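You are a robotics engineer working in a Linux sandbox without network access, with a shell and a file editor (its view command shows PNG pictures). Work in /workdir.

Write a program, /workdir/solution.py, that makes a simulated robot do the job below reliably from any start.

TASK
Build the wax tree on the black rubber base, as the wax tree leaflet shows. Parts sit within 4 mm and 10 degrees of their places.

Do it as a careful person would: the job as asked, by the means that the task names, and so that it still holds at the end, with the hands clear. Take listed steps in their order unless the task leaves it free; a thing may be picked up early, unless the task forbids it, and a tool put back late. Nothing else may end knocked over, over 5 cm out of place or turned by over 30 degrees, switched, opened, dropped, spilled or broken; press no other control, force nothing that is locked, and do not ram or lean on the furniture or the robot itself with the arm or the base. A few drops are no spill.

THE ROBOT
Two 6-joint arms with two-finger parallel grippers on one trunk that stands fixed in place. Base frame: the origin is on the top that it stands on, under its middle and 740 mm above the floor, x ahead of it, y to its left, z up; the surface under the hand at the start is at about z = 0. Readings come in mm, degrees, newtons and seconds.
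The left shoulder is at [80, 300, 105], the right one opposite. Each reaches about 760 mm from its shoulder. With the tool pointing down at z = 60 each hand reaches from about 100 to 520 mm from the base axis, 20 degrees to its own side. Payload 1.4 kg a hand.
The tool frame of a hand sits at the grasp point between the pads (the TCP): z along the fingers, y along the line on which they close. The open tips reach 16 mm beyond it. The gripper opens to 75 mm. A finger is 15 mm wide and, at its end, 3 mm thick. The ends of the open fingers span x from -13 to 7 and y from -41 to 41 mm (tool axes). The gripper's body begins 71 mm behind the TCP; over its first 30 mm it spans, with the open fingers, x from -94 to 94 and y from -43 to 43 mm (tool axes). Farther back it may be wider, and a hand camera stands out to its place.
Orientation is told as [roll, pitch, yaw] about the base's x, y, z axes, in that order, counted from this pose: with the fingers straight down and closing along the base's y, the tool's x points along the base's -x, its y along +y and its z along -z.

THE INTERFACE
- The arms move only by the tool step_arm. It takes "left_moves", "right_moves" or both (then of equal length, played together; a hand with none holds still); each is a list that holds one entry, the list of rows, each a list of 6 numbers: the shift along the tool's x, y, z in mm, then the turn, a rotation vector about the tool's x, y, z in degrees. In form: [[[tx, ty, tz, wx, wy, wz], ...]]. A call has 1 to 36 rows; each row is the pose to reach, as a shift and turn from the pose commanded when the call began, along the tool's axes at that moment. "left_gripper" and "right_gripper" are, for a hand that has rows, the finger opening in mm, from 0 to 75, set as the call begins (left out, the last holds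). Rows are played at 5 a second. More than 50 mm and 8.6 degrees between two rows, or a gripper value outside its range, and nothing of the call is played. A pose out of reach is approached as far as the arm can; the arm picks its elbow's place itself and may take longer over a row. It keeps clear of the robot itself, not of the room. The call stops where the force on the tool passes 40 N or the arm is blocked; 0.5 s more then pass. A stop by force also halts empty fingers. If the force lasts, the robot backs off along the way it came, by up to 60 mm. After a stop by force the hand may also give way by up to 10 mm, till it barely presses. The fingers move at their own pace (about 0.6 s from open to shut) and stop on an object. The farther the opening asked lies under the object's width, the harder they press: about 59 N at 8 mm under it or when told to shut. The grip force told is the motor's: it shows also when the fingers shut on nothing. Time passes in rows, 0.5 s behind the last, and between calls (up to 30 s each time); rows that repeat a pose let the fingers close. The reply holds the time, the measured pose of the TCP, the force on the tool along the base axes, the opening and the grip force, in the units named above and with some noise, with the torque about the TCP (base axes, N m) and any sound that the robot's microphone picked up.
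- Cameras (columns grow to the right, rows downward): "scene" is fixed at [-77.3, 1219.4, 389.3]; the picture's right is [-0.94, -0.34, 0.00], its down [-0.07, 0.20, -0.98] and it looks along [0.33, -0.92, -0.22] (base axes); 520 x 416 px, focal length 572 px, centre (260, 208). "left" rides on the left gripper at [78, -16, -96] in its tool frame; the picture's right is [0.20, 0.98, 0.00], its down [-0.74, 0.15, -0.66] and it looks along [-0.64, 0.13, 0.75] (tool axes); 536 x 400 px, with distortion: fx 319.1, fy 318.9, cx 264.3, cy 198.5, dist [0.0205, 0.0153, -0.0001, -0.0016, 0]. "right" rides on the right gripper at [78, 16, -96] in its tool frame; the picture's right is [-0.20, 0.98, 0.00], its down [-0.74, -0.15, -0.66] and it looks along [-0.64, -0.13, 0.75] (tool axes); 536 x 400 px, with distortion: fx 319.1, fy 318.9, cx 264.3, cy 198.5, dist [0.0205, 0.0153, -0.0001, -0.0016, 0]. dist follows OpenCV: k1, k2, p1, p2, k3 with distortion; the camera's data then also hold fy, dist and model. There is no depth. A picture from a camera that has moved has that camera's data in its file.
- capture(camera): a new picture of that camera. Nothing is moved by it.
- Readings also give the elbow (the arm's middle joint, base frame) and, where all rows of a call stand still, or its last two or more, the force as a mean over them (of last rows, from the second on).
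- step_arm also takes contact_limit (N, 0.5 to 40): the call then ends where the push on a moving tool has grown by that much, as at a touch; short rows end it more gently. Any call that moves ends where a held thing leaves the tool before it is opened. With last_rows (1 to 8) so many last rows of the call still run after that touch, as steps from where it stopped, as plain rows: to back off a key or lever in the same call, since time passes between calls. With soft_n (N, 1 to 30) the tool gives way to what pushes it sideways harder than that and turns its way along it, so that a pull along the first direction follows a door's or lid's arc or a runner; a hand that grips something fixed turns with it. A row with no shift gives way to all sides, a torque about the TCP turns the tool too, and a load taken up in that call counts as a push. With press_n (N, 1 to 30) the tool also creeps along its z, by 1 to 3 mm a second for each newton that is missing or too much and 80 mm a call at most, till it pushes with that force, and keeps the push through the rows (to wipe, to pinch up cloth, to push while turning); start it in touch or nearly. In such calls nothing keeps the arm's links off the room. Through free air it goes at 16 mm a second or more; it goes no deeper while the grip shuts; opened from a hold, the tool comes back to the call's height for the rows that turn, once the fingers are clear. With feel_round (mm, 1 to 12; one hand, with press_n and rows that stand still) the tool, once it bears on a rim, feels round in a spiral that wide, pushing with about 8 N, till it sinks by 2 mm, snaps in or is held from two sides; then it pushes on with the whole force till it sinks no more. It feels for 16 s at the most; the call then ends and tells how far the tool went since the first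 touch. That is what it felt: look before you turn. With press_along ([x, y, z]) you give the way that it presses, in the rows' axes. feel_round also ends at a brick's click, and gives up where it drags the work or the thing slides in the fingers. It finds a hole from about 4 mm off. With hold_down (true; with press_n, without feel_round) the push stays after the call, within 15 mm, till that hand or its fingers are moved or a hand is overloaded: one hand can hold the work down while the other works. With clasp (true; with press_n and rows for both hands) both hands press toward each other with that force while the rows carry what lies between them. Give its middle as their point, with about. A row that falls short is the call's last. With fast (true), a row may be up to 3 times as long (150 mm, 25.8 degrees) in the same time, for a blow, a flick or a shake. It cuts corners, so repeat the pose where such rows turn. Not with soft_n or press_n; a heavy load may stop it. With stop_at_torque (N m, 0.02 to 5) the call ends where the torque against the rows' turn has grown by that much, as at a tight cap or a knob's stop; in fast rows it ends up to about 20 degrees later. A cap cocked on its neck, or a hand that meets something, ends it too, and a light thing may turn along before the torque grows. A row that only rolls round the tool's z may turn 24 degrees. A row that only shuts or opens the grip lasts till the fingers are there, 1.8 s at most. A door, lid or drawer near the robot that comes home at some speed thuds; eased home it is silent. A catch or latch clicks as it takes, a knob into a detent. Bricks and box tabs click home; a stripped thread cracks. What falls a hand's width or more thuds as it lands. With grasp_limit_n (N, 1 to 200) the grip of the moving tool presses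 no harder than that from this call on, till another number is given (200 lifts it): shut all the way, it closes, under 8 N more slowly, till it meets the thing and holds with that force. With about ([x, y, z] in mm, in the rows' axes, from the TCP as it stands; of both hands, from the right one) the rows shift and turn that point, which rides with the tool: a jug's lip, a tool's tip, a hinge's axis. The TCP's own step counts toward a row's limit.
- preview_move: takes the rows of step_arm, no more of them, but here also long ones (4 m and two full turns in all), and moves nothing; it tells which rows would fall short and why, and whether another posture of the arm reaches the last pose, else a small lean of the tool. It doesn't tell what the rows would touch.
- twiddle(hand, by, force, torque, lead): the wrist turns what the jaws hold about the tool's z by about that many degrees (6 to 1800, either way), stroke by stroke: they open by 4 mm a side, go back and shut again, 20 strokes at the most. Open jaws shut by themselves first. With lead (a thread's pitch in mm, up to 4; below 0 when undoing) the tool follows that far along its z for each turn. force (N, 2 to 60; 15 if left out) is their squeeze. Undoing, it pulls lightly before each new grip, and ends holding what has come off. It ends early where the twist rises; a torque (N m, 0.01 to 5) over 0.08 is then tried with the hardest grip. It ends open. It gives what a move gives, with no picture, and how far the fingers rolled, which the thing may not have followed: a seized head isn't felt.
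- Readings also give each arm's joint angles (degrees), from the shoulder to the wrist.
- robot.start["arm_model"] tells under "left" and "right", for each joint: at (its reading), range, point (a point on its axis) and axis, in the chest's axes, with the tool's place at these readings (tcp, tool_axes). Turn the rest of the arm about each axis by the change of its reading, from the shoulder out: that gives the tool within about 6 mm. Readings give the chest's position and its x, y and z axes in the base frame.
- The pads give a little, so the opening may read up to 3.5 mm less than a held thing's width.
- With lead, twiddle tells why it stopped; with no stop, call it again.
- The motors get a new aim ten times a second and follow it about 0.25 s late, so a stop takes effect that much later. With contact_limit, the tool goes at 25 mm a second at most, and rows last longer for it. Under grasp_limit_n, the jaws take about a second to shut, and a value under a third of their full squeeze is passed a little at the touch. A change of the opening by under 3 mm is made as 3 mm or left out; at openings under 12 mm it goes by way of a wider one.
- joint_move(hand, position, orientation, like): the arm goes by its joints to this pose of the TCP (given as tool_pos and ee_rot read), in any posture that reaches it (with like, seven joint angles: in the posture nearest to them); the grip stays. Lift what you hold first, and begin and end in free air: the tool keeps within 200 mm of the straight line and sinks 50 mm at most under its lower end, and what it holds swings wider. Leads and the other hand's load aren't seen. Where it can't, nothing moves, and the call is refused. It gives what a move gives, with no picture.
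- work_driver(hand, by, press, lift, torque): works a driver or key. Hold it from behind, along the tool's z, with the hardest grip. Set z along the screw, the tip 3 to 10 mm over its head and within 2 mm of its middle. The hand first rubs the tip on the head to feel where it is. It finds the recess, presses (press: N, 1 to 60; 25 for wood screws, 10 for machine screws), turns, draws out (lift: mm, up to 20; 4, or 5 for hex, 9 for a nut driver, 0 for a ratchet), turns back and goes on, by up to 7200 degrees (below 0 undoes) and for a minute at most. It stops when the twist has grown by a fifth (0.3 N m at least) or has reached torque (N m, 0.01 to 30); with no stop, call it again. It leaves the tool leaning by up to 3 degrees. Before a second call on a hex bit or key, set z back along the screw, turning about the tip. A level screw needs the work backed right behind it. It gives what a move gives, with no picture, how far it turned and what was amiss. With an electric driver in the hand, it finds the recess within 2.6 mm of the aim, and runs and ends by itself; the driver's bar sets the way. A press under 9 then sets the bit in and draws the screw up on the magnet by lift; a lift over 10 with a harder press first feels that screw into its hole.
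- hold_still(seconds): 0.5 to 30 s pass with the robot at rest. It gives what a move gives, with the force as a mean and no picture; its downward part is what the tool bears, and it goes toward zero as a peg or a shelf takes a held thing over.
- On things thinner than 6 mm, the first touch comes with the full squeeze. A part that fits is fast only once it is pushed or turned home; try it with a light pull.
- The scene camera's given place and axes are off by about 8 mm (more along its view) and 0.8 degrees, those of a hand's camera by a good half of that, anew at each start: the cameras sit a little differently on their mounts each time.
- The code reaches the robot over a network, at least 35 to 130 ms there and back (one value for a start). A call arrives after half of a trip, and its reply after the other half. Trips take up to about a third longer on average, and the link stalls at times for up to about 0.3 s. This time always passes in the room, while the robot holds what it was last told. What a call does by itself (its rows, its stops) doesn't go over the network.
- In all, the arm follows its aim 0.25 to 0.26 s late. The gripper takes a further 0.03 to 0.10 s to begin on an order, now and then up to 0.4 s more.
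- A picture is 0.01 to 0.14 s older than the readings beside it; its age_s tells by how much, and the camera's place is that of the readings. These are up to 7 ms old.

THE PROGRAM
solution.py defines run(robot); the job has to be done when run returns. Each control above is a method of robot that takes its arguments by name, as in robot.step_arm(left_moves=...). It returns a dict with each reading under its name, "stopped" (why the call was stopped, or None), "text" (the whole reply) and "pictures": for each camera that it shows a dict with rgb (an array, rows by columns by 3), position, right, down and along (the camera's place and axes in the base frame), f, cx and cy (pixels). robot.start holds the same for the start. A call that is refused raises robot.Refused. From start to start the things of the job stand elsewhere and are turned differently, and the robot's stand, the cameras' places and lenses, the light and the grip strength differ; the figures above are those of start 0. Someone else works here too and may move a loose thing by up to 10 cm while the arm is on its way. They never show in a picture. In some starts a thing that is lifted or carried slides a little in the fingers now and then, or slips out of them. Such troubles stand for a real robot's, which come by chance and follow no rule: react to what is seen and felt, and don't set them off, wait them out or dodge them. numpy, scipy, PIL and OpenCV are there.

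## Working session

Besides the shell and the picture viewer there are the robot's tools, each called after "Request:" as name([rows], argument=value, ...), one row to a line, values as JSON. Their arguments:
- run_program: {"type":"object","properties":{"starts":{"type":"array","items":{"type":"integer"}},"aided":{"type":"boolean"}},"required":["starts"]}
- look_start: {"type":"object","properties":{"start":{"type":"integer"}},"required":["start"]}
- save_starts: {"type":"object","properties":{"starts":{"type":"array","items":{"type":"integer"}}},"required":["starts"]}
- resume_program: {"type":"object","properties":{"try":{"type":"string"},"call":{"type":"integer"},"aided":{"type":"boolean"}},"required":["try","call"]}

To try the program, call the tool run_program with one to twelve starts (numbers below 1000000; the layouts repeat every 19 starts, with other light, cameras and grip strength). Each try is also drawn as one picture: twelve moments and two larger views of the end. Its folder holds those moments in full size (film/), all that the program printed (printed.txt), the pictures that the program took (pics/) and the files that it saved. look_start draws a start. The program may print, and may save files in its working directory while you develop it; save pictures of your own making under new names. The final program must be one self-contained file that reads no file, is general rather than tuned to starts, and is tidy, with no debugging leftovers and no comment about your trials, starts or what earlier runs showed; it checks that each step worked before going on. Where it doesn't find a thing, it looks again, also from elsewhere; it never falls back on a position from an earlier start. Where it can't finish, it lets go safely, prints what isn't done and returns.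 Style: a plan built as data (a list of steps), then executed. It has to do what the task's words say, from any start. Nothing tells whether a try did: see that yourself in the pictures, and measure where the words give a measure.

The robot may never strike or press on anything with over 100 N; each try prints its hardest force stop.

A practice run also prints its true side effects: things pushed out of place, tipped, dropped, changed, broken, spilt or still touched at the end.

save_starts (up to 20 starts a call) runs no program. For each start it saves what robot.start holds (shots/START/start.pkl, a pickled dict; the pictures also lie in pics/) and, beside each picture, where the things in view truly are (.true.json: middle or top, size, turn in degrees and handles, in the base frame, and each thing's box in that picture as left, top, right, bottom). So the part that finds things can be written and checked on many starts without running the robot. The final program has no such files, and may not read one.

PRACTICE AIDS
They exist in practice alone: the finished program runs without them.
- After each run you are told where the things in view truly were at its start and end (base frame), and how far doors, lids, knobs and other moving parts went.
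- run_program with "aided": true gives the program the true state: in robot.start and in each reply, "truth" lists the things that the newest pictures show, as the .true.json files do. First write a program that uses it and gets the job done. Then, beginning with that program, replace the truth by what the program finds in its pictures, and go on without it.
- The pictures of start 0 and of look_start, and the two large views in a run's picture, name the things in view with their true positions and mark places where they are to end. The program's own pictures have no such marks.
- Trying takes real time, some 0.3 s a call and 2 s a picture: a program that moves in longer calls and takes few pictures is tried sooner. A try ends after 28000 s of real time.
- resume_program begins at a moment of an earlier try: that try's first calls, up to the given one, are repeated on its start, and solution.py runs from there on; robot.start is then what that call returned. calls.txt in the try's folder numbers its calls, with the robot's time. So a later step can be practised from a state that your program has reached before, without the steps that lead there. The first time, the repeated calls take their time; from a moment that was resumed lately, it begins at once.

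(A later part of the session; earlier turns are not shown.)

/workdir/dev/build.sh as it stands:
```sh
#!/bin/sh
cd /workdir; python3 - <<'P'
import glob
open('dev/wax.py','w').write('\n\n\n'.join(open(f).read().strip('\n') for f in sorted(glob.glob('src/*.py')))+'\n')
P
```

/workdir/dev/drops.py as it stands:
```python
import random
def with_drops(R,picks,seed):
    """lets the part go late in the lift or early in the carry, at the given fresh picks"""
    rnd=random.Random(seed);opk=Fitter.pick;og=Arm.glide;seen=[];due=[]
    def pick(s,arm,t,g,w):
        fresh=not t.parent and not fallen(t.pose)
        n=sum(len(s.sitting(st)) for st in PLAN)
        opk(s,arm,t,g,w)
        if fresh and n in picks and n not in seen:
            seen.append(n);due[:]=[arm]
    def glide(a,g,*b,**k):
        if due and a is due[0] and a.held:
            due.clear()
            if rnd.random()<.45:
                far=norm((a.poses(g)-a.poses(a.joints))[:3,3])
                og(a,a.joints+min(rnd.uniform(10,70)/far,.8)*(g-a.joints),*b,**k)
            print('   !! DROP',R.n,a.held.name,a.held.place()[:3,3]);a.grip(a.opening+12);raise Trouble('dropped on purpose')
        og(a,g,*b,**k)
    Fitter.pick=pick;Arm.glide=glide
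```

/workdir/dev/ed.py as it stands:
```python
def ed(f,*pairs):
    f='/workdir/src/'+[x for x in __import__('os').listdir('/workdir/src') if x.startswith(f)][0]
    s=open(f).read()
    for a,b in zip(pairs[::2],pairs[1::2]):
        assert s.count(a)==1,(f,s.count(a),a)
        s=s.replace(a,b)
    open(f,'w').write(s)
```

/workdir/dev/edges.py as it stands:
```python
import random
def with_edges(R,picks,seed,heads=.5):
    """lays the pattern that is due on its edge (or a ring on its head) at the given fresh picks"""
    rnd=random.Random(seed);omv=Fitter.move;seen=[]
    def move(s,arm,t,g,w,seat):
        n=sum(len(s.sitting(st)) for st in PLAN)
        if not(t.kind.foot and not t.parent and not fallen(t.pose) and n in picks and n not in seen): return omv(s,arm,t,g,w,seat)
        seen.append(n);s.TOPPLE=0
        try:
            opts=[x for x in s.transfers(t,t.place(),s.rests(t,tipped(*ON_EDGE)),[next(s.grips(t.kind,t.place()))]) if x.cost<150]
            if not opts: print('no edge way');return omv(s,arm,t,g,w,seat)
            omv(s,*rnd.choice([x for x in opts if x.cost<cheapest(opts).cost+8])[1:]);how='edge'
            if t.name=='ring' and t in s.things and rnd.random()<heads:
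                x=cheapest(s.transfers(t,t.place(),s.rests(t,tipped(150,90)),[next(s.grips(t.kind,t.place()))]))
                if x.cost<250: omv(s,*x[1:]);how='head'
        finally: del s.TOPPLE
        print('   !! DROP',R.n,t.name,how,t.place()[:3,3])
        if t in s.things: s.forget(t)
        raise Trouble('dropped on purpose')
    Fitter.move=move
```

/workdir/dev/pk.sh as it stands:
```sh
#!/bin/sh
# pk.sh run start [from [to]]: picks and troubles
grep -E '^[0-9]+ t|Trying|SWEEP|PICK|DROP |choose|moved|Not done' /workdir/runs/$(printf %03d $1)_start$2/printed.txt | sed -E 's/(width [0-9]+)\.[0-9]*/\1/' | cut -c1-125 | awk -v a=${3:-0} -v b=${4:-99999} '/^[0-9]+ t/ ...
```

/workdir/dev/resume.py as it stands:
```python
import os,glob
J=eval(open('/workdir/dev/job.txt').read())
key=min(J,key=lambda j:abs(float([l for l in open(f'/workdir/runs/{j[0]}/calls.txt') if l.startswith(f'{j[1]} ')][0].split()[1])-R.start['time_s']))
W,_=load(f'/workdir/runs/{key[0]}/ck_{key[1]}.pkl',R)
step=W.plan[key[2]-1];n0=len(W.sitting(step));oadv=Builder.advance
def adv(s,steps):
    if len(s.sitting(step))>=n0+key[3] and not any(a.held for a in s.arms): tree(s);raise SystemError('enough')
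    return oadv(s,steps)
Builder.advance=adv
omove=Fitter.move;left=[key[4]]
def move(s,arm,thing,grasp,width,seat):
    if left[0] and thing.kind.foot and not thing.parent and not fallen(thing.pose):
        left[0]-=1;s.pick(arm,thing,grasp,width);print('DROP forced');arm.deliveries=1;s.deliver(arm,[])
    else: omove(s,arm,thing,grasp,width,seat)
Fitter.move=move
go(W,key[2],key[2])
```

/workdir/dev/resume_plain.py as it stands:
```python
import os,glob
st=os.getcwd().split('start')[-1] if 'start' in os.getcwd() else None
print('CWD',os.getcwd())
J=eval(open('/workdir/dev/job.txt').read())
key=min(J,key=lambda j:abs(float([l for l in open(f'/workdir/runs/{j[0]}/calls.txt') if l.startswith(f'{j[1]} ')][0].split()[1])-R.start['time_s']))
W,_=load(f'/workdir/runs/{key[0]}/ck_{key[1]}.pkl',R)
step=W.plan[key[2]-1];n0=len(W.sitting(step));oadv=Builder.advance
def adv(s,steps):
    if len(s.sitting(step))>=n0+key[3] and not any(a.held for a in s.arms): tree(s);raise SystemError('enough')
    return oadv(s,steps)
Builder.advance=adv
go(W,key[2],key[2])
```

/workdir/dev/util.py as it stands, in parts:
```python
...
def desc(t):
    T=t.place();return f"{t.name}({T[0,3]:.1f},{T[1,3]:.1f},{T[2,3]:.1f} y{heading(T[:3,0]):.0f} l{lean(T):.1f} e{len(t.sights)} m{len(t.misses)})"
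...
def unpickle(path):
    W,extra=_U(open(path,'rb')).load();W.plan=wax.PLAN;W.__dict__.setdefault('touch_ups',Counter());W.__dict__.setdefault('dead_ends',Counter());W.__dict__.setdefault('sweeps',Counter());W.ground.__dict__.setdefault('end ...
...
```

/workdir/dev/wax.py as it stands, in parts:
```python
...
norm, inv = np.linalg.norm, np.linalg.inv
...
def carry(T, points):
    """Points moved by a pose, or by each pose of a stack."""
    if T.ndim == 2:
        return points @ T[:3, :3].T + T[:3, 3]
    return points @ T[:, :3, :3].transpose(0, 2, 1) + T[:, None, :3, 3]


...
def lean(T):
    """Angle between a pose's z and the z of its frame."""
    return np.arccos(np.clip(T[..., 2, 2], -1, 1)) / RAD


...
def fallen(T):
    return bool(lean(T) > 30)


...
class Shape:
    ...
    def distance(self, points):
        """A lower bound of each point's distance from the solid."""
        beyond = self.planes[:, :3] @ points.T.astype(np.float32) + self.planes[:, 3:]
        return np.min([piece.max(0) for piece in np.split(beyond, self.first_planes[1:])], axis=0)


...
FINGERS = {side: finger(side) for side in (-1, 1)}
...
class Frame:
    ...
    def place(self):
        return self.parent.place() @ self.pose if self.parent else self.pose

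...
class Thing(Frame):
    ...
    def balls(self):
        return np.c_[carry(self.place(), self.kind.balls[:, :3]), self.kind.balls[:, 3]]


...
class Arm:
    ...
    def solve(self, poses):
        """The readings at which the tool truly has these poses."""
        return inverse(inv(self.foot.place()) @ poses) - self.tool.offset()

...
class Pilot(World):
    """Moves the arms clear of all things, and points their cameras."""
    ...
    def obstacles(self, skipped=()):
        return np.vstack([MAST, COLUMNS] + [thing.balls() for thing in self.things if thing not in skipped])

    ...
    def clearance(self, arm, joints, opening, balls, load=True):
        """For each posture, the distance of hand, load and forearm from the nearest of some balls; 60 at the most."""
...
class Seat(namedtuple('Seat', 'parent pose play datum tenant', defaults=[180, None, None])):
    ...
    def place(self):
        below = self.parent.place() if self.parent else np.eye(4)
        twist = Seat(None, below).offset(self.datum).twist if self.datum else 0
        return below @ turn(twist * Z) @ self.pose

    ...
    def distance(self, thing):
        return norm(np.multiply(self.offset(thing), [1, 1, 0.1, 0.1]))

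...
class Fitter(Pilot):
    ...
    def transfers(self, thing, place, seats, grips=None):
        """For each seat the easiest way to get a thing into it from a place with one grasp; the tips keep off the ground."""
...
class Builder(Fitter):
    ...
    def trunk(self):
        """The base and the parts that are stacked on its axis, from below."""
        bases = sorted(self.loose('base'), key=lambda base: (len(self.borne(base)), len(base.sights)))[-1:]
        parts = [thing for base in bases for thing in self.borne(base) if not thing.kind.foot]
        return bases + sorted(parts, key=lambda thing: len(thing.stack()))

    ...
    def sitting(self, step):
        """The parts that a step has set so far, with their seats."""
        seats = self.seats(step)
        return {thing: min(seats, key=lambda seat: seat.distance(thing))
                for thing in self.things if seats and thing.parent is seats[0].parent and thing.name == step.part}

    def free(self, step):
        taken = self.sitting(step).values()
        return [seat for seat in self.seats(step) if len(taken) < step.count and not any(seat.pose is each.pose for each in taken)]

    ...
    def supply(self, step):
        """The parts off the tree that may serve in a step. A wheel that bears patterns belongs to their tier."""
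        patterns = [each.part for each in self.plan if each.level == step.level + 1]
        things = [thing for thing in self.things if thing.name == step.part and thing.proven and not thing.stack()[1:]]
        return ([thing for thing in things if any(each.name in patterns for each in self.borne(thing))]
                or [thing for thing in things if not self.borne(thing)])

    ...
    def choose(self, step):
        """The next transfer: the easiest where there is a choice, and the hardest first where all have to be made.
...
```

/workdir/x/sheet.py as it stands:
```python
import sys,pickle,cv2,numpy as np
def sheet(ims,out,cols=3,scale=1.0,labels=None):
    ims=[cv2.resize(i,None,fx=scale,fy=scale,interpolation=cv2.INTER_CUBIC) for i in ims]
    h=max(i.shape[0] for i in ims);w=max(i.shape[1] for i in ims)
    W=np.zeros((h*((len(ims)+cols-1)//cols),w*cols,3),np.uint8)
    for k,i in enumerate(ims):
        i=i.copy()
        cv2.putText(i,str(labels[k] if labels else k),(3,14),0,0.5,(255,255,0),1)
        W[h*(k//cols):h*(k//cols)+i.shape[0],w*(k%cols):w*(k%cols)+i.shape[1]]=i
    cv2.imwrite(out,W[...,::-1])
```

```bash
cd /workdir/dev && cp wax.py /tmp/wax_old.py && cat > e64.py <<'EOF'
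from ed import ed
ed('h_', '''        """For each posture, the distance of hand, load and forearm from the nearest of some balls; 60 at the most."""
''','''        """For each posture, the distance of hand, load and forearm from the nearest of some balls; 60 at the most.
        The gap between the fingers counts as a part of the hand."""
''',
'''        folded = np.c_[points[:, 0], np.abs(points[:, 1]) - opening / 2, points[:, 2]]
        from_fingers = np.maximum(FINGERS[1].distance(folded), norm(np.maximum(folded * [1, -1, 1] - [6.4, 0, 15], 0), axis=1))
''','''        folded = np.c_[points[:, 0], np.maximum(np.abs(points[:, 1]) - opening / 2, 3), points[:, 2]]
        from_fingers = np.maximum(FINGERS[1].distance(folded), norm(np.maximum(points[:, ::2] - [6.4, 15], 0), axis=1))
''')
EOF
python e64.py && cd .. && sh dev/build.sh && cat > dev/cmp64.py <<'EOF'
from util import *
import glob,random,importlib.util
spec=importlib.util.spec_from_file_location('old','/tmp/wax_old.py');old=importlib.util.module_from_spec(spec);spec.loader.exec_module(old)
new=Pilot.clearance
fs=sorted(glob.glob('/workdir/runs/076_*/ck_*.pkl'));random.seed(int(sys.argv[1]));random.shuffle(fs)
t0=time.time();same=0
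for f in fs:
    if time.time()-t0>200: break
    W,_=unpickle(f)
    if any(a.held for a in W.arms): continue
    due=[s for s in W.plan if len(W.sitting(s))<s.count][:1]
    if not due or not W.supply(due[0]) or not W.free(due[0]) or any(fallen(t.pose) for t in W.supply(due[0])): continue
    r=[]
    for c in (old.Pilot.clearance,new):
        Pilot.clearance=c;r.append(W.choose(due[0]))
    a,b=r
    if abs(a.cost-b.cost)<0.5: same+=1;continue
    d=lambda t:f"{t.cost:.0f} {t.arm and t.arm.side} w{t.width} tilt {t.arm and (180-lean(t.grasp))*-np.sign(t.grasp[2,0]):.0f}"
    print(f[14:],due[0].part,d(a),'|',d(b),flush=True)
print('same',same)
EOF
cd dev; OMP_NUM_THREADS=1 python cmp64.py 1 > /tmp/c1.txt & OMP_NUM_THREADS=1 python /workdir/dev/cmp64.py 2 > /tmp/c2.txt; wait; cat /tmp/c1.txt /tmp/c2.txt
```

```text
076_start168/ck_1178.pkl star 17 left w19 tilt 25 | 20 left w7 tilt 15
076_start167/ck_132.pkl ring 68 right w22 tilt -25 | 10 right w6 tilt 20
076_start163/ck_49.pkl button 6 right w19 tilt 15 | 15 right w19 tilt 10
076_start164/ck_622.pkl crescent 12 right w6 tilt 25 | 14 right w6 tilt 20
076_start162/ck_746.pkl crescent 17 right w6 tilt 35 | 29 right w6 tilt 20
076_start162/ck_44.pkl button 8 right w19 tilt 20 | 18 right w19 tilt 15
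076_start165/ck_471.pkl crescent 14 left w6 tilt 30 | 16 left w6 tilt 15
076_start160/ck_606.pkl crescent 10 left w6 tilt 30 | 11 left w6 tilt 15
076_start168/ck_714.pkl crescent 13 left w6 tilt 30 | 15 left w6 tilt 20
076_start169/ck_643.pkl crescent 12 right w6 tilt 30 | 15 right w6 tilt 20
076_start169/ck_682.pkl crescent 12 right w6 tilt 30 | 13 right w6 tilt 20
076_start160/ck_744.pkl crescent 10 left w6 tilt 25 | 11 left w6 tilt 15
076_start163/ck_557.pkl crescent 13 right w6 tilt 30 | 15 right w6 tilt 20
076_start161/ck_670.pkl crescent 13 left w6 tilt 25 | 14 left w6 tilt 15
076_start169/ck_38.pkl button 6 right w19 tilt 20 | 15 right w19 tilt 10
076_start166/ck_645.pkl crescent 15 left w6 tilt 35 | 20 left w6 tilt 20
076_start167/ck_569.pkl crescent 13 right w6 tilt 30 | 15 right w6 tilt 20
076_start161/ck_756.pkl crescent 9 left w6 tilt 30 | 10 left w6 tilt 15
076_start163/ck_514.pkl crescent 26 left w6 tilt 40 | 56 right w23 tilt -20
076_start167/ck_50.pkl button 6 right w19 tilt 20 | 15 right w19 tilt 10
076_start162/ck_833.pkl crescent 14 right w6 tilt 30 | 17 right w6 tilt 20
076_start163/ck_686.pkl crescent 11 right w6 tilt 25 | 12 right w6 tilt 15
076_start164/ck_59.pkl button 12 right w19 tilt 25 | 22 right w19 tilt 20
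076_start167/ck_656.pkl crescent 11 right w6 tilt 25 | 12 right w6 tilt 15
076_start166/ck_562.pkl crescent 18 right w6 tilt 35 | 31 right w6 tilt 25
076_start164/ck_458.pkl crescent 18 right w6 tilt 25 | 23 right w6 tilt 20
076_start169/ck_63.pkl button 6 right w19 tilt 20 | 15 right w19 tilt 10
076_start160/ck_44.pkl button 6 left w19 tilt 15 | 15 left w19 tilt 10
076_start168/ck_756.pkl crescent 10 left w6 tilt 30 | 11 left w6 tilt 15
076_start166/ck_38.pkl button 8 left w19 tilt 20 | 18 left w19 tilt 15
076_start164/ck_541.pkl crescent 13 right w6 tilt 25 | 14 right w6 tilt 20
076_start162/ck_650.pkl crescent 20 right w6 tilt 35 | 29 right w6 tilt -15
076_start158/ck_554.pkl crescent 10 left w6 tilt 30 | 11 left w6 tilt 15
076_start160/ck_651.pkl crescent 10 left w6 tilt 20 | 11 left w6 tilt 15
076_start165/ck_608.pkl crescent 13 left w6 tilt 30 | 15 left w6 tilt 15
076_start169/ck_604.pkl crescent 13 right w6 tilt 25 | 15 right w6 tilt 20
076_start160/ck_699.pkl crescent 10 left w6 tilt 25 | 11 left w6 tilt 15
076_start166/ck_743.pkl crescent 13 left w6 tilt 30 | 15 left w6 tilt 15
076_start159/ck_493.pkl crescent 14 right w6 tilt 30 | 16 right w6 tilt 20
076_start159/ck_45.pkl button 9 left w19 tilt 5 | 17 left w19 tilt 5
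076_start159/ck_663.pkl crescent 12 left w6 tilt 30 | 13 left w6 tilt 15
076_start165/ck_435.pkl crescent 14 right w6 tilt 35 | 17 left w6 tilt 20
076_start160/ck_1170.pkl star 26 left w19 tilt -15 | 50 left w30 tilt -20
076_start158/ck_641.pkl crescent 9 left w6 tilt 20 | 10 left w6 tilt 15
076_start165/ck_514.pkl crescent 14 left w6 tilt 30 | 15 left w6 tilt 20
076_start159/ck_616.pkl crescent 12 left w6 tilt 30 | 14 left w6 tilt 15
076_start159/ck_573.pkl crescent 13 right w6 tilt 30 | 15 right w6 tilt 15
076_start162/ck_793.pkl crescent 15 right w6 tilt 30 | 18 right w6 tilt 20
076_start167/ck_477.pkl crescent 62 left w6 tilt 50 | 69 right w23 tilt -25
076_start167/ck_614.pkl crescent 11 right w6 tilt 30 | 13 right w6 tilt 15
076_start166/ck_689.pkl crescent 14 left w6 tilt 30 | 16 left w6 tilt 15
076_start166/ck_1231.pkl star 33 left w7 tilt 40 | 33 left w7 tilt 40
076_start158/ck_688.pkl crescent 9 left w6 tilt 30 | 10 left w6 tilt 15
076_start168/ck_67.pkl button 6 left w19 tilt 20 | 15 left w19 tilt 15
076_start159/ck_531.pkl crescent 13 right w6 tilt 30 | 15 right w6 tilt 20
076_start158/ck_51.pkl button 5 left w19 tilt 15 | 14 left w19 tilt 10
076_start164/ck_585.pkl crescent 13 right w6 tilt 25 | 14 right w6 tilt 20
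076_start167/ck_693.pkl crescent 11 right w6 tilt 30 | 12 right w6 tilt 15
076_start162/ck_695.pkl crescent 21 left w6 tilt 35 | 30 right w6 tilt 20
076_start169/ck_1025.pkl star 20 left w7 tilt 40 | 21 left w7 tilt 40
076_start161/ck_627.pkl crescent 13 left w6 tilt 5 | 14 left w6 tilt 15
076_start166/ck_596.pkl crescent 18 right w6 tilt 35 | 30 left w6 tilt 5
076_start165/ck_564.pkl crescent 13 left w6 tilt 30 | 15 left w6 tilt 15
076_start165/ck_34.pkl button 6 left w19 tilt 20 | 16 left w19 tilt 15
076_start164/ck_498.pkl crescent 14 right w6 tilt 30 | 17 right w6 tilt 20
076_start168/ck_87.pkl button 6 left w19 tilt 20 | 15 left w19 tilt 15
same 202
076_start165/ck_608.pkl crescent 13 left w6 tilt 30 | 15 left w6 tilt 15
076_start162/ck_793.pkl crescent 15 right w6 tilt 30 | 18 right w6 tilt 20
076_start160/ck_606.pkl crescent 10 left w6 tilt 30 | 11 left w6 tilt 15
076_start167/ck_614.pkl crescent 11 right w6 tilt 30 | 13 right w6 tilt 15
076_start159/ck_573.pkl crescent 13 right w6 tilt 30 | 15 right w6 tilt 15
076_start166/ck_689.pkl crescent 14 left w6 tilt 30 | 16 left w6 tilt 15
076_start161/ck_756.pkl crescent 9 left w6 tilt 30 | 10 left w6 tilt 15
076_start158/ck_554.pkl crescent 10 left w6 tilt 30 | 11 left w6 tilt 15
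076_start163/ck_686.pkl crescent 11 right w6 tilt 25 | 12 right w6 tilt 15
076_start167/ck_477.pkl crescent 62 left w6 tilt 50 | 69 right w23 tilt -25
076_start162/ck_44.pkl button 8 right w19 tilt 20 | 18 right w19 tilt 15
076_start168/ck_714.pkl crescent 13 left w6 tilt 30 | 15 left w6 tilt 20
076_start167/ck_50.pkl button 6 right w19 tilt 20 | 15 right w19 tilt 10
076_start166/ck_1231.pkl star 33 left w7 tilt 40 | 33 left w7 tilt 40
076_start165/ck_34.pkl button 6 left w19 tilt 20 | 16 left w19 tilt 15
076_start159/ck_45.pkl button 9 left w19 tilt 5 | 17 left w19 tilt 5
076_start164/ck_498.pkl crescent 14 right w6 tilt 30 | 17 right w6 tilt 20
076_start167/ck_132.pkl ring 68 right w22 tilt -25 | 10 right w6 tilt 20
076_start161/ck_627.pkl crescent 13 left w6 tilt 5 | 14 left w6 tilt 15
076_start164/ck_458.pkl crescent 18 right w6 tilt 25 | 23 right w6 tilt 20
076_start162/ck_746.pkl crescent 17 right w6 tilt 35 | 29 right w6 tilt 20
076_start164/ck_541.pkl crescent 13 right w6 tilt 25 | 14 right w6 tilt 20
076_start169/ck_38.pkl button 6 right w19 tilt 20 | 15 right w19 tilt 10
076_start166/ck_38.pkl button 8 left w19 tilt 20 | 18 left w19 tilt 15
076_start166/ck_596.pkl crescent 18 right w6 tilt 35 | 30 left w6 tilt 5
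076_start169/ck_682.pkl crescent 12 right w6 tilt 30 | 13 right w6 tilt 20
076_start160/ck_699.pkl crescent 10 left w6 tilt 25 | 11 left w6 tilt 15
076_start168/ck_67.pkl button 6 left w19 tilt 20 | 15 left w19 tilt 15
076_start164/ck_59.pkl button 12 right w19 tilt 25 | 22 right w19 tilt 20
076_start158/ck_688.pkl crescent 9 left w6 tilt 30 | 10 left w6 tilt 15
076_start167/ck_693.pkl crescent 11 right w6 tilt 30 | 12 right w6 tilt 15
076_start165/ck_435.pkl crescent 14 right w6 tilt 35 | 17 left w6 tilt 20
076_start169/ck_63.pkl button 6 right w19 tilt 20 | 15 right w19 tilt 10
076_start162/ck_695.pkl crescent 21 left w6 tilt 35 | 30 right w6 tilt 20
076_start163/ck_49.pkl button 6 right w19 tilt 15 | 15 right w19 tilt 10
076_start165/ck_471.pkl crescent 14 left w6 tilt 30 | 16 left w6 tilt 15
076_start169/ck_1025.pkl star 20 left w7 tilt 40 | 21 left w7 tilt 40
076_start160/ck_744.pkl crescent 10 left w6 tilt 25 | 11 left w6 tilt 15
076_start163/ck_557.pkl crescent 13 right w6 tilt 30 | 15 right w6 tilt 20
076_start162/ck_833.pkl crescent 14 right w6 tilt 30 | 17 right w6 tilt 20
076_start160/ck_651.pkl crescent 10 left w6 tilt 20 | 11 left w6 tilt 15
076_start160/ck_44.pkl button 6 left w19 tilt 15 | 15 left w19 tilt 10
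076_start166/ck_743.pkl crescent 13 left w6 tilt 30 | 15 left w6 tilt 15
076_start164/ck_622.pkl crescent 12 right w6 tilt 25 | 14 right w6 tilt 20
076_start162/ck_650.pkl crescent 20 right w6 tilt 35 | 29 right w6 tilt -15
076_start159/ck_663.pkl crescent 12 left w6 tilt 30 | 13 left w6 tilt 15
076_start158/ck_51.pkl button 5 left w19 tilt 15 | 14 left w19 tilt 10
076_start167/ck_656.pkl crescent 11 right w6 tilt 25 | 12 right w6 tilt 15
076_start158/ck_641.pkl crescent 9 left w6 tilt 20 | 10 left w6 tilt 15
076_start160/ck_1170.pkl star 26 left w19 tilt -15 | 50 left w30 tilt -20
076_start159/ck_531.pkl crescent 13 right w6 tilt 30 | 15 right w6 tilt 20
076_start168/ck_87.pkl button 6 left w19 tilt 20 | 15 left w19 tilt 15
076_start168/ck_1178.pkl star 17 left w19 tilt 25 | 20 left w7 tilt 15
076_start163/ck_514.pkl crescent 26 left w6 tilt 40 | 56 right w23 tilt -20
076_start169/ck_604.pkl crescent 13 right w6 tilt 25 | 15 right w6 tilt 20
076_start166/ck_645.pkl crescent 15 left w6 tilt 35 | 20 left w6 tilt 20
076_start165/ck_564.pkl crescent 13 left w6 tilt 30 | 15 left w6 tilt 15
076_start168/ck_756.pkl crescent 10 left w6 tilt 30 | 11 left w6 tilt 15
076_start161/ck_670.pkl crescent 13 left w6 tilt 25 | 14 left w6 tilt 15
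076_start166/ck_562.pkl crescent 18 right w6 tilt 35 | 31 right w6 tilt 25
076_start165/ck_514.pkl crescent 14 left w6 tilt 30 | 15 left w6 tilt 20
076_start164/ck_585.pkl crescent 13 right w6 tilt 25 | 14 right w6 tilt 20
076_start167/ck_569.pkl crescent 13 right w6 tilt 30 | 15 right w6 tilt 20
076_start169/ck_643.pkl crescent 12 right w6 tilt 30 | 15 right w6 tilt 20
076_start159/ck_493.pkl crescent 14 right w6 tilt 30 | 16 right w6 tilt 20
076_start159/ck_616.pkl crescent 12 left w6 tilt 30 | 14 left w6 tilt 15
same 202
```

```bash
cd /workdir/dev && cat > e65.py <<'EOF'
from ed import ed
ed('h_', '''        The gap between the fingers counts as a part of the hand."""
''','''        Behind their tips, the gap between the fingers counts as a part of the hand."""
''',
'''        folded = np.c_[points[:, 0], np.maximum(np.abs(points[:, 1]) - opening / 2, 3), points[:, 2]]
        from_fingers = np.maximum(FINGERS[1].distance(folded), norm(np.maximum(points[:, ::2] - [6.4, 15], 0), axis=1))
''','''        x, y, z = points.T
        folded = np.c_[x, np.maximum(np.abs(y) - opening / 2, np.where(z < 0, 3, -opening)), z]
        from_fingers = np.maximum(FINGERS[1].distance(folded), norm(np.maximum(folded * [1, -1, 1] - [6.4, 0, 15], 0), axis=1))
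''')
EOF
python e65.py && cd .. && sh dev/build.sh && cd dev && sed -i "s#runs/076_\*#runs/'+sys.argv[2]+'_*#" cmp64.py && (OMP_NUM_THREADS=1 python cmp64.py 1 076 > /tmp/c1.txt & OMP_NUM_THREADS=1 python /workdir/dev/cmp64.py 2 071 > /tmp/c2.txt; wait; cat /tmp/c1.txt /tmp/c2.txt)
```

```text
076_start167/ck_132.pkl ring 68 right w22 tilt -25 | 10 right w6 tilt 20
same 267
same 0
```

```bash
cd /workdir/dev && cat > t65.py <<'EOF'
from util import *
import glob,random,importlib.util
spec=importlib.util.spec_from_file_location('old','/tmp/wax_old.py');old=importlib.util.module_from_spec(spec);spec.loader.exec_module(old)
new=Pilot.clearance
d=lambda t:f"{t.cost:.0f} {t.arm.side[0]} w{t.width} t{(180-lean(t.grasp))*-np.sign(t.grasp[2,0]):.0f}" if t.arm else '-'
W,_=unpickle('/workdir/runs/076_start167/ck_132.pkl');st=W.plan[2]
print([desc(t) for t in W.trunk()])
for c in (old.Pilot.clearance,new):
    Pilot.clearance=c
    for t in W.supply(st): print(desc(t),[d(x) for x in W.transfers(t,t.place(),W.free(st))])
for n in (825,923,957,988):
  W,_=unpickle(f'/workdir/runs/080_start173/ck_{n}.pkl');st=W.plan[6]
  for c in (old.Pilot.clearance,new):
    Pilot.clearance=c
    r=W.choose(st);print(n,desc(r.thing),d(r),r.seat.place()[:3,3])
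EOF
OMP_NUM_THREADS=1 python t65.py; sh pk.sh 76 167 | head -30
```

```text
['base(353.6,-61.9,-0.0 y8 l0.1 e8 m0)', 'button(353.8,-61.7,8.0 y-75 l0.2 e11 m0)', 'wheel(353.3,-61.8,37.9 y-102 l0.1 e9 m0)']
ring(223.4,-267.7,5.0 y101 l0.2 e4 m0) ['9 r w6 t25', '10 r w6 t25', '9 r w6 t25', '9 r w6 t25', '8 r w6 t25']
ring(268.6,-259.0,5.0 y101 l0.3 e5 m0) ['9 r w6 t20', '10 r w6 t20', '8 r w6 t20', '8 r w6 t20', '8 r w6 t20']
ring(313.8,-250.3,5.2 y101 l0.2 e5 m0) ['9 r w6 t25', '10 r w6 t20', '8 r w6 t20', '8 r w6 t20', '8 r w6 t20']
ring(359.1,-241.7,5.0 y101 l0.4 e4 m0) ['9 r w6 t25', '10 r w6 t25', '9 r w6 t25', '9 r w6 t20', '8 r w6 t25']
ring(178.2,-276.2,5.0 y101 l0.1 e2 m0) ['-', '-', '68 r w22 t-25', '-', '68 r w22 t-25']
ring(223.4,-267.7,5.0 y101 l0.2 e4 m0) ['9 r w6 t25', '10 r w6 t25', '9 r w6 t25', '9 r w6 t25', '8 r w6 t25']
ring(268.6,-259.0,5.0 y101 l0.3 e5 m0) ['9 r w6 t20', '10 r w6 t20', '8 r w6 t20', '8 r w6 t20', '8 r w6 t20']
ring(313.8,-250.3,5.2 y101 l0.2 e5 m0) ['9 r w6 t25', '10 r w6 t20', '8 r w6 t20', '8 r w6 t20', '8 r w6 t20']
ring(359.1,-241.7,5.0 y101 l0.4 e4 m0) ['9 r w6 t25', '10 r w6 t25', '9 r w6 t25', '9 r w6 t20', '8 r w6 t25']
ring(178.2,-276.2,5.0 y101 l0.1 e2 m0) ['-', '-', '121 r w22 t-20', '-', '121 r w22 t-20']
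825 drop(179.3,227.6,-0.8 y-10 l81.9 e2 m0) 42 l w17 t55 [347.26 377.08 132.74]
825 drop(179.3,227.6,-0.8 y-10 l81.9 e2 m0) 42 l w17 t55 [347.26 377.08 132.74]
923 drop(94.5,565.7,-0.7 y63 l85.1 e2 m0) 47 l w17 t57 [400.04 350.66 132.8 ]
923 drop(341.8,340.4,132.5 y118 l0.3 e13 m0) 21 l w6 t30 [374.67 324.5  132.83]
957 drop(180.7,472.1,0.4 y-116 l84.6 e4 m0) 46 l w17 t57 [400.01 350.69 132.84]
957 drop(341.8,340.4,132.5 y118 l0.2 e13 m0) 21 l w6 t30 [374.65 324.52 132.9 ]
988 drop(179.6,472.8,0.4 y-116 l84.1 e4 m0) 45 l w17 t57 [400.03 350.71 132.86]
988 drop(341.8,340.4,132.5 y118 l0.1 e13 m0) 21 l w6 t30 [374.67 324.54 132.94]
PICK 50 right button(171.1,-44.7,-0.0 y0 l0.2 e4 m0) width 19 tilt 20 6 0.7
PICK 87 left wheel(355.8,287.2,-0.1 y-2 l0.2 e6 m0) width 19 tilt 25 8 7.0
PICK 132 right ring(178.2,-276.2,5.0 y101 l0.1 e2 m0) width 22 tilt -25 67 0.5
PICK 179 right ring(268.5,-259.1,5.0 y101 l0.6 e6 m0) width 6 tilt 20 10 0.1
PICK 220 left ring(313.8,-250.3,5.2 y101 l0.3 e7 m0) width 6 tilt 45 9 0.1
235 Trying again: the ring sits badly in the hand. 
PICK 285 right ring(222.7,-267.5,5.0 y101 l0.4 e9 m0) width 6 tilt 25 9 0.1
PICK 326 right ring(358.7,-241.3,5.0 y101 l0.6 e8 m0) width 6 tilt -45 9 0.0
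392 Trying again: the right hand does not come to rest at its goal. 
PICK 398 right ring(358.7,-241.3,5.0 y101 l0.4 e9 m0) width 6 tilt 20 9 0.0
PICK 434 left wheel(514.6,293.5,0.1 y3 l0.1 e4 m0) width 19 tilt 30 13 0.2
PICK 477 right crescent(168.6,-226.5,5.0 y101 l0.2 e8 m0) width 23 tilt -25 64 0.4
PICK 569 right crescent(258.9,-209.5,5.0 y101 l0.2 e13 m0) width 6 tilt 30 13 0.1
PICK 614 right crescent(303.9,-201.3,5.0 y101 l0.3 e13 m0) width 6 tilt 30 11 0.1
PICK 656 right crescent(349.0,-192.8,5.0 y101 l0.4 e14 m0) width 6 tilt 25 11 0.0
PICK 693 left crescent(213.6,-218.5,4.9 y100 l0.3 e14 m0) width 6 tilt 45 11 0.0
717    !! DROP 717 crescent edge [284.76 276.87   6.37] 
717 Trying again: dropped on purpose. 
PICK 723 right crescent(367.2,-36.5,86.8 y-33 l7.1 e17 m0) width 6 tilt 40 28 9.7
PICK 767 left crescent(284.1,276.9,0.2 y-120 l68.0 e2 m0) width 6 tilt 38 16 13.8
PICK 815 right wheel(160.8,238.5,0.0 y17 l0.1 e4 m0) width 19 tilt 40 17 0.1
832    !! DROP 834 wheel [193.15 217.58  66.5 ] 
832 Trying again: dropped on purpose. 
PICK 847 left wheel(193.4,220.8,-0.0 y10 l0.1 e2 m0) width 19 tilt 35 13 0.1
PICK 900 left drop(350.6,80.5,5.0 y94 l0.3 e7 m0) width 6 tilt 35 14 0.2
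PICK 939 left drop(304.6,77.5,4.9 y94 l0.4 e11 m0) width 6 tilt 35 14 0.1
PICK 978 right drop(166.7,68.8,4.9 y94 l0.2 e4 m0) width 6 tilt 30 12 0.1
PICK 1020 right drop(258.7,74.7,4.9 y94 l0.3 e14 m0) width 6 tilt 30 12 0.0
PICK 1062 left drop(212.8,71.6,5.0 y94 l0.3 e10 m0) width 6 tilt 45 12 0.0
1075 Trying again: the drop sits badly in the hand. 
```

```bash
cd /workdir/dev && cat > t66.py <<'EOF'
from util import *
import glob,random,importlib.util
spec=importlib.util.spec_from_file_location('old','/tmp/wax_old.py');old=importlib.util.module_from_spec(spec);spec.loader.exec_module(old)
new=Pilot.clearance;Pilot.clearance=old.Pilot.clearance
d=lambda t:f"{t.cost:.0f} {t.arm.side[0]} w{t.width} t{(180-lean(t.grasp))*-np.sign(t.grasp[2,0]):.0f}" if t.arm else '-'
for f,k in (('076_start167/ck_132',2),('076_start167/ck_477',4),('080_start173/ck_988',6),('080_start173/ck_825',6)):
    W,_=unpickle(f'/workdir/runs/{f}.pkl');st=W.plan[k]
    r=W.choose(st);P=r.seat.place()@r.grasp;balls=r.seat.parent.balls()[:5]
    print(f,d(r));print(np.c_[carry(inv(P),balls[:,:3]),balls[:,3]])
    print([W.clearance(r.arm,r.arm.solve(P)[None],o,W.obstacles([r.thing]),False) for o in (r.width,r.width+12)])
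EOF
OMP_NUM_THREADS=1 python t66.py
```

```text
076_start167/ck_132 68 r w22 t-25
[[18.56 -0.   40.41 10.5 ]
 [22.78 -0.   31.35 10.5 ]
 [27.01 -0.   22.28 10.5 ]
 [31.66 -0.   12.31 10.5 ]
 [36.73  0.    1.44  6.  ]]
[array([11.12]), array([15.19])]
076_start167/ck_477 62 l w6 t50
[[ 11.18 -31.    19.22  10.5 ]
 [  3.52 -31.    12.79  10.5 ]
 [ -4.14 -31.     6.36  10.5 ]
 [-12.57 -31.    -0.71  10.5 ]
 [-21.76 -31.    -8.42   6.  ]]
[array([2.34]), array([5.5])]
080_start173/ck_988 45 l w17 t57
[[ 29.54   0.02  -2.42  10.5 ]
 [ 21.16   0.03  -7.86  10.5 ]
 [ 12.77   0.03 -13.31  10.5 ]
 [  3.54   0.03 -19.3   10.5 ]
 [ -6.52   0.03 -25.84   6.  ]]
[array([-0.77]), array([5.22])]
080_start173/ck_825 42 l w17 t55
[[ -5.07  -0.02  48.72  10.5 ]
 [-13.26  -0.02  42.99  10.5 ]
 [-21.45  -0.02  37.25  10.5 ]
 [-30.46  -0.02  30.94  10.5 ]
 [-40.29  -0.02  24.06   6.  ]]
[array([8.32]), array([7.65])]
```

```bash
cd /workdir/dev && cat > e66.py <<'EOF'
from ed import ed
ed('h_', '''        Behind their tips, the gap between the fingers counts as a part of the hand."""
''','''        Right behind the pads, the gap between the fingers counts as a part of the hand."""
''',
'''np.where(z < 0, 3, -opening))''','''np.where((z < 0) & (x > -35), 3, -opening))''')
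EOF
python e66.py && cd .. && sh dev/build.sh && cd dev && OMP_NUM_THREADS=1 python t65.py | tail -14; echo "[('080_start173',923,7,3,1)]" > job.txt
```

```text
ring(178.2,-276.2,5.0 y101 l0.1 e2 m0) ['-', '-', '68 r w22 t-25', '-', '68 r w22 t-25']
ring(223.4,-267.7,5.0 y101 l0.2 e4 m0) ['9 r w6 t25', '10 r w6 t25', '9 r w6 t25', '9 r w6 t25', '8 r w6 t25']
ring(268.6,-259.0,5.0 y101 l0.3 e5 m0) ['9 r w6 t20', '10 r w6 t20', '8 r w6 t20', '8 r w6 t20', '8 r w6 t20']
ring(313.8,-250.3,5.2 y101 l0.2 e5 m0) ['9 r w6 t25', '10 r w6 t20', '8 r w6 t20', '8 r w6 t20', '8 r w6 t20']
ring(359.1,-241.7,5.0 y101 l0.4 e4 m0) ['9 r w6 t25', '10 r w6 t25', '9 r w6 t25', '9 r w6 t20', '8 r w6 t25']
ring(178.2,-276.2,5.0 y101 l0.1 e2 m0) ['-', '-', '68 r w22 t-25', '-', '68 r w22 t-25']
825 drop(179.3,227.6,-0.8 y-10 l81.9 e2 m0) 42 l w17 t55 [347.26 377.08 132.74]
825 drop(179.3,227.6,-0.8 y-10 l81.9 e2 m0) 42 l w17 t55 [347.26 377.08 132.74]
923 drop(94.5,565.7,-0.7 y63 l85.1 e2 m0) 47 l w17 t57 [400.04 350.66 132.8 ]
923 drop(341.8,340.4,132.5 y118 l0.3 e13 m0) 21 l w6 t30 [374.67 324.5  132.83]
957 drop(180.7,472.1,0.4 y-116 l84.6 e4 m0) 46 l w17 t57 [400.01 350.69 132.84]
957 drop(341.8,340.4,132.5 y118 l0.2 e13 m0) 21 l w6 t30 [374.65 324.52 132.9 ]
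988 drop(179.6,472.8,0.4 y-116 l84.1 e4 m0) 45 l w17 t57 [400.03 350.71 132.86]
988 drop(341.8,340.4,132.5 y118 l0.1 e13 m0) 21 l w6 t30 [374.67 324.54 132.94]
```

```bash
cd /workdir && grep -n '^923 ' runs/080_start173/calls.txt
```

```text
923:923 1196.0 s capture
```

Request:
resume_program(try="080_start173", call=923, aided=true)

```text
start 173: the program ran to its end; ended at 1547 s after 308 calls; force stops 0; side effects: none; picture: runs/081_start173/film.png
truly, at the start (base frame, mm): rubber sprue base middle [375.0, 365.0, 13.0], turned 49.0 degrees; wax sprue button middle [103.0, 146.0, 21.0], turned 23.0 degrees; wax runner wheel middle [120.0, 492.0, 29.0], turned 6.0 degrees; wax ring pattern middle [282.0, 132.0, 24.0], turned -83.0 degrees; wax ring pattern middle [327.0, 137.0, 24.0], turned -83.0 degrees; wax ring pattern middle [373.0, 143.0, 24.0], turned -83.0 degrees; wax ring pattern middle [419.0, 148.0, 24.0], turned -83.0 degrees; wax ring pattern middle [464.0, 153.0, 24.0], turned -83.0 degrees; wax runner wheel middle [295.0, 592.0, 29.0], turned -88.0 degrees; wax crescent pattern middle [276.0, 182.0, 20.0], turned -83.0 degrees; wax crescent pattern middle [322.0, 187.0, 20.0], turned -83.0 degrees; wax crescent pattern middle [367.0, 192.0, 20.0], turned -83.0 degrees; wax crescent pattern middle [413.0, 198.0, 20.0], turned -83.0 degrees; wax crescent pattern middle [459.0, 203.0, 20.0], turned -83.0 degrees; wax runner wheel middle [416.0, 628.0, 29.0], turned -83.0 degrees; wax drop pattern middle [283.0, 492.0, 24.0], turned -90.0 degrees
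truly, at the end (base frame, mm): rubber sprue base middle [375.0, 365.0, 13.0], turned 49.0 degrees; wax sprue button middle [375.0, 365.0, 28.0], turned 65.0 degrees; wax runner wheel middle [375.0, 362.0, 66.0], turned 9.0 degrees; wax ring pattern middle [405.0, 360.0, 60.0], turned 82.0 degrees; wax ring pattern middle [388.0, 393.0, 60.0], turned -29.0 degrees; wax ring pattern middle [379.0, 335.0, 60.0], turned 11.0 degrees; wax ring pattern middle [346.0, 351.0, 60.0], turned -63.0 degrees; wax ring pattern middle [353.0, 387.0, 60.0], turned 45.0 degrees; wax runner wheel middle [372.0, 367.0, 112.0], turned -135.0 degrees; wax crescent pattern middle [405.0, 360.0, 102.0], turned 81.0 degrees; wax crescent pattern middle [388.0, 393.0, 102.0], turned -25.0 degrees; wax crescent pattern middle [346.0, 351.0, 102.0], turned -62.0 degrees; wax crescent pattern middle [352.0, 387.0, 102.0], turned 47.0 degrees; wax crescent pattern middle [379.0, 334.0, 102.0], turned 12.0 degrees; wax runner wheel middle [372.0, 367.0, 158.0], turned -135.0 degrees; wax drop pattern middle [405.0, 360.0, 151.0], turned -98.0 degrees
```

```bash
cd /workdir && sh dev/pk.sh 81 173; grep TREE runs/081_start173/printed.txt; grep 'in hand' runs/081_start173/printed.txt; cat dev/fresh_edge.py; cat dev/ds.sh
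```

```text
PICK 923 left drop(341.8,340.4,132.5 y118 l0.3 e13 m0) width 6 tilt 30 21 5.0
PICK 987 left drop(94.2,565.1,-0.5 y63 l85.0 e2 m0) width 17 tilt 58 41 4.7
PICK 1043 left drop(463.6,481.5,5.0 y89 l0.2 e7 m0) width 6 tilt 30 13 0.0
1062 DROP forced 
PICK 1078 left drop(342.5,340.5,132.6 y126 l4.7 e6 m0) width 17 tilt 25 61 4.6
PICK 1127 left drop(172.3,476.0,4.0 y-117 l93.4 e2 m0) width 17 tilt 66 45 4.7
PICK 1179 left drop(279.4,482.7,5.0 y90 l0.3 e11 m0) width 6 tilt 30 12 0.0
TREE bu -0/0 | wh -1/0 | ri +2/0 +1/0 -1/1 -0/0 -0/0 | wh +0/0 | cr +0/0 +2/0 -1/0 +2/0 +2/1 | wh +2/0 | dr +0/0 +9/6
TREE bu +0/0 | wh +1/0 | ri +2/0 +1/0 -2/1 -0/0 -0/0 | wh +0/0 | cr +0/0 +2/0 -1/0 +2/0 +2/1 | wh +2/0 | dr +2/1 +12/8
TREE bu -0/0 | wh +1/0 | ri +2/0 +1/0 -2/1 -0/0 -0/0 | wh +1/0 | cr +0/0 +2/0 -1/0 +2/0 +2/1 | wh +2/0 | dr +8/5 -0/1 +13/8
TREE bu -0/0 | wh +1/0 | ri +2/0 +1/0 -2/1 -0/0 -0/0 | wh +1/0 | cr +0/0 +2/0 -1/0 +2/0 +2/1 | wh +2/0 | dr +8/5 -0/1 +13/8
TREE bu -0/0 | wh +2/0 | ri +2/0 +1/0 -2/1 -0/0 -0/0 | wh +0/0 | cr +0/0 +2/0 -1/0 +2/0 +2/1 | wh +0/0 | dr +2/7 +1/3 +7/4
TREE bu -0/0 | wh -2/0 | ri +2/0 +1/0 -2/1 -0/0 -0/0 | wh +0/0 | cr +0/0 +2/0 -0/0 +2/0 +2/1 | wh +1/0 | dr +1/0 +2/7 +1/3 +8/4
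TREE bu +0/0 | wh +2/0 | ri +2/0 +1/0 -2/1 -0/0 -0/0 | wh +0/0 | cr +0/0 +2/0 -0/0 +2/0 +2/1 | wh +1/0 | dr +9/0 +2/7 +1/1 +2/2 +8/4
in hand [ 0.47  0.21  1.79  0.21 -1.25  0.8 ]
in hand [-0.96  2.06  2.21  6.23 -1.09  5.52]
in hand [ 0.81  0.15  0.18 -0.13 -1.    1.44]
in hand [-0.15  0.36  0.72  0.85  0.24  0.54]
in hand [ 1.52  2.46  2.48  8.24 -6.98  4.81]
in hand [-0.47  0.3  -0.68  0.17 -2.28  0.01]
import random
exec(open('/workdir/dev/edges.py').read(),globals())
exec(open('/workdir/dev/drops.py').read(),globals())
seed=int(abs(sum(R.start['pictures']['scene']['position'])*100))
picks=random.Random(seed).sample([0,1,7,13,19],1)
print('DROPS',picks)
with_drops(R,picks,seed)
with_edges(R,[4,6,12,18],seed)
wax.run(R)
#!/bin/sh
for d in /workdir/runs/$(printf %03d $1)_start*; do echo "== ${d##*start}: drops $(grep -c '!! DROP' $d/printed.txt) $(grep -E 'Not done|stands as|Traceback' $d/printed.txt | tr '\n' ' ')"; grep TREE $d/printed.txt | tail -1; grep 'Trying' $d/printed.txt | grep -v 'on purpose' | cut -c1-110 | sort | uniq -c; done
```

```bash
cd /workdir && cp dev/fresh_edge.py dev/fresh.py && cp dev/resume_plain.py dev/resume.py && cp dev/devsol.py solution.py && cat dev/edges.py dev/drops.py
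```

```text
import random
def with_edges(R,picks,seed,heads=.5):
    """lays the pattern that is due on its edge (or a ring on its head) at the given fresh picks"""
    rnd=random.Random(seed);omv=Fitter.move;seen=[]
    def move(s,arm,t,g,w,seat):
        n=sum(len(s.sitting(st)) for st in PLAN)
        if not(t.kind.foot and not t.parent and not fallen(t.pose) and n in picks and n not in seen): return omv(s,arm,t,g,w,seat)
        seen.append(n);s.TOPPLE=0
        try:
            opts=[x for x in s.transfers(t,t.place(),s.rests(t,tipped(*ON_EDGE)),[next(s.grips(t.kind,t.place()))]) if x.cost<150]
            if not opts: print('no edge way');return omv(s,arm,t,g,w,seat)
            omv(s,*rnd.choice([x for x in opts if x.cost<cheapest(opts).cost+8])[1:]);how='edge'
            if t.name=='ring' and t in s.things and rnd.random()<heads:
                x=cheapest(s.transfers(t,t.place(),s.rests(t,tipped(150,90)),[next(s.grips(t.kind,t.place()))]))
                if x.cost<250: omv(s,*x[1:]);how='head'
        finally: del s.TOPPLE
        print('   !! DROP',R.n,t.name,how,t.place()[:3,3])
        if t in s.things: s.forget(t)
        raise Trouble('dropped on purpose')
    Fitter.move=move
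import random
def with_drops(R,picks,seed):
    """lets the part go late in the lift or early in the carry, at the given fresh picks"""
    rnd=random.Random(seed);opk=Fitter.pick;og=Arm.glide;seen=[];due=[]
    def pick(s,arm,t,g,w):
        fresh=not t.parent and not fallen(t.pose)
        n=sum(len(s.sitting(st)) for st in PLAN)
        opk(s,arm,t,g,w)
        if fresh and n in picks and n not in seen:
            seen.append(n);due[:]=[arm]
    def glide(a,g,*b,**k):
        if due and a is due[0] and a.held:
            due.clear()
            if rnd.random()<.45:
                far=norm((a.poses(g)-a.poses(a.joints))[:3,3])
                og(a,a.joints+min(rnd.uniform(10,70)/far,.8)*(g-a.joints),*b,**k)
            print('   !! DROP',R.n,a.held.name,a.held.place()[:3,3]);a.grip(a.opening+12);raise Trouble('dropped on purpose')
        og(a,g,*b,**k)
    Fitter.pick=pick;Arm.glide=glide
```

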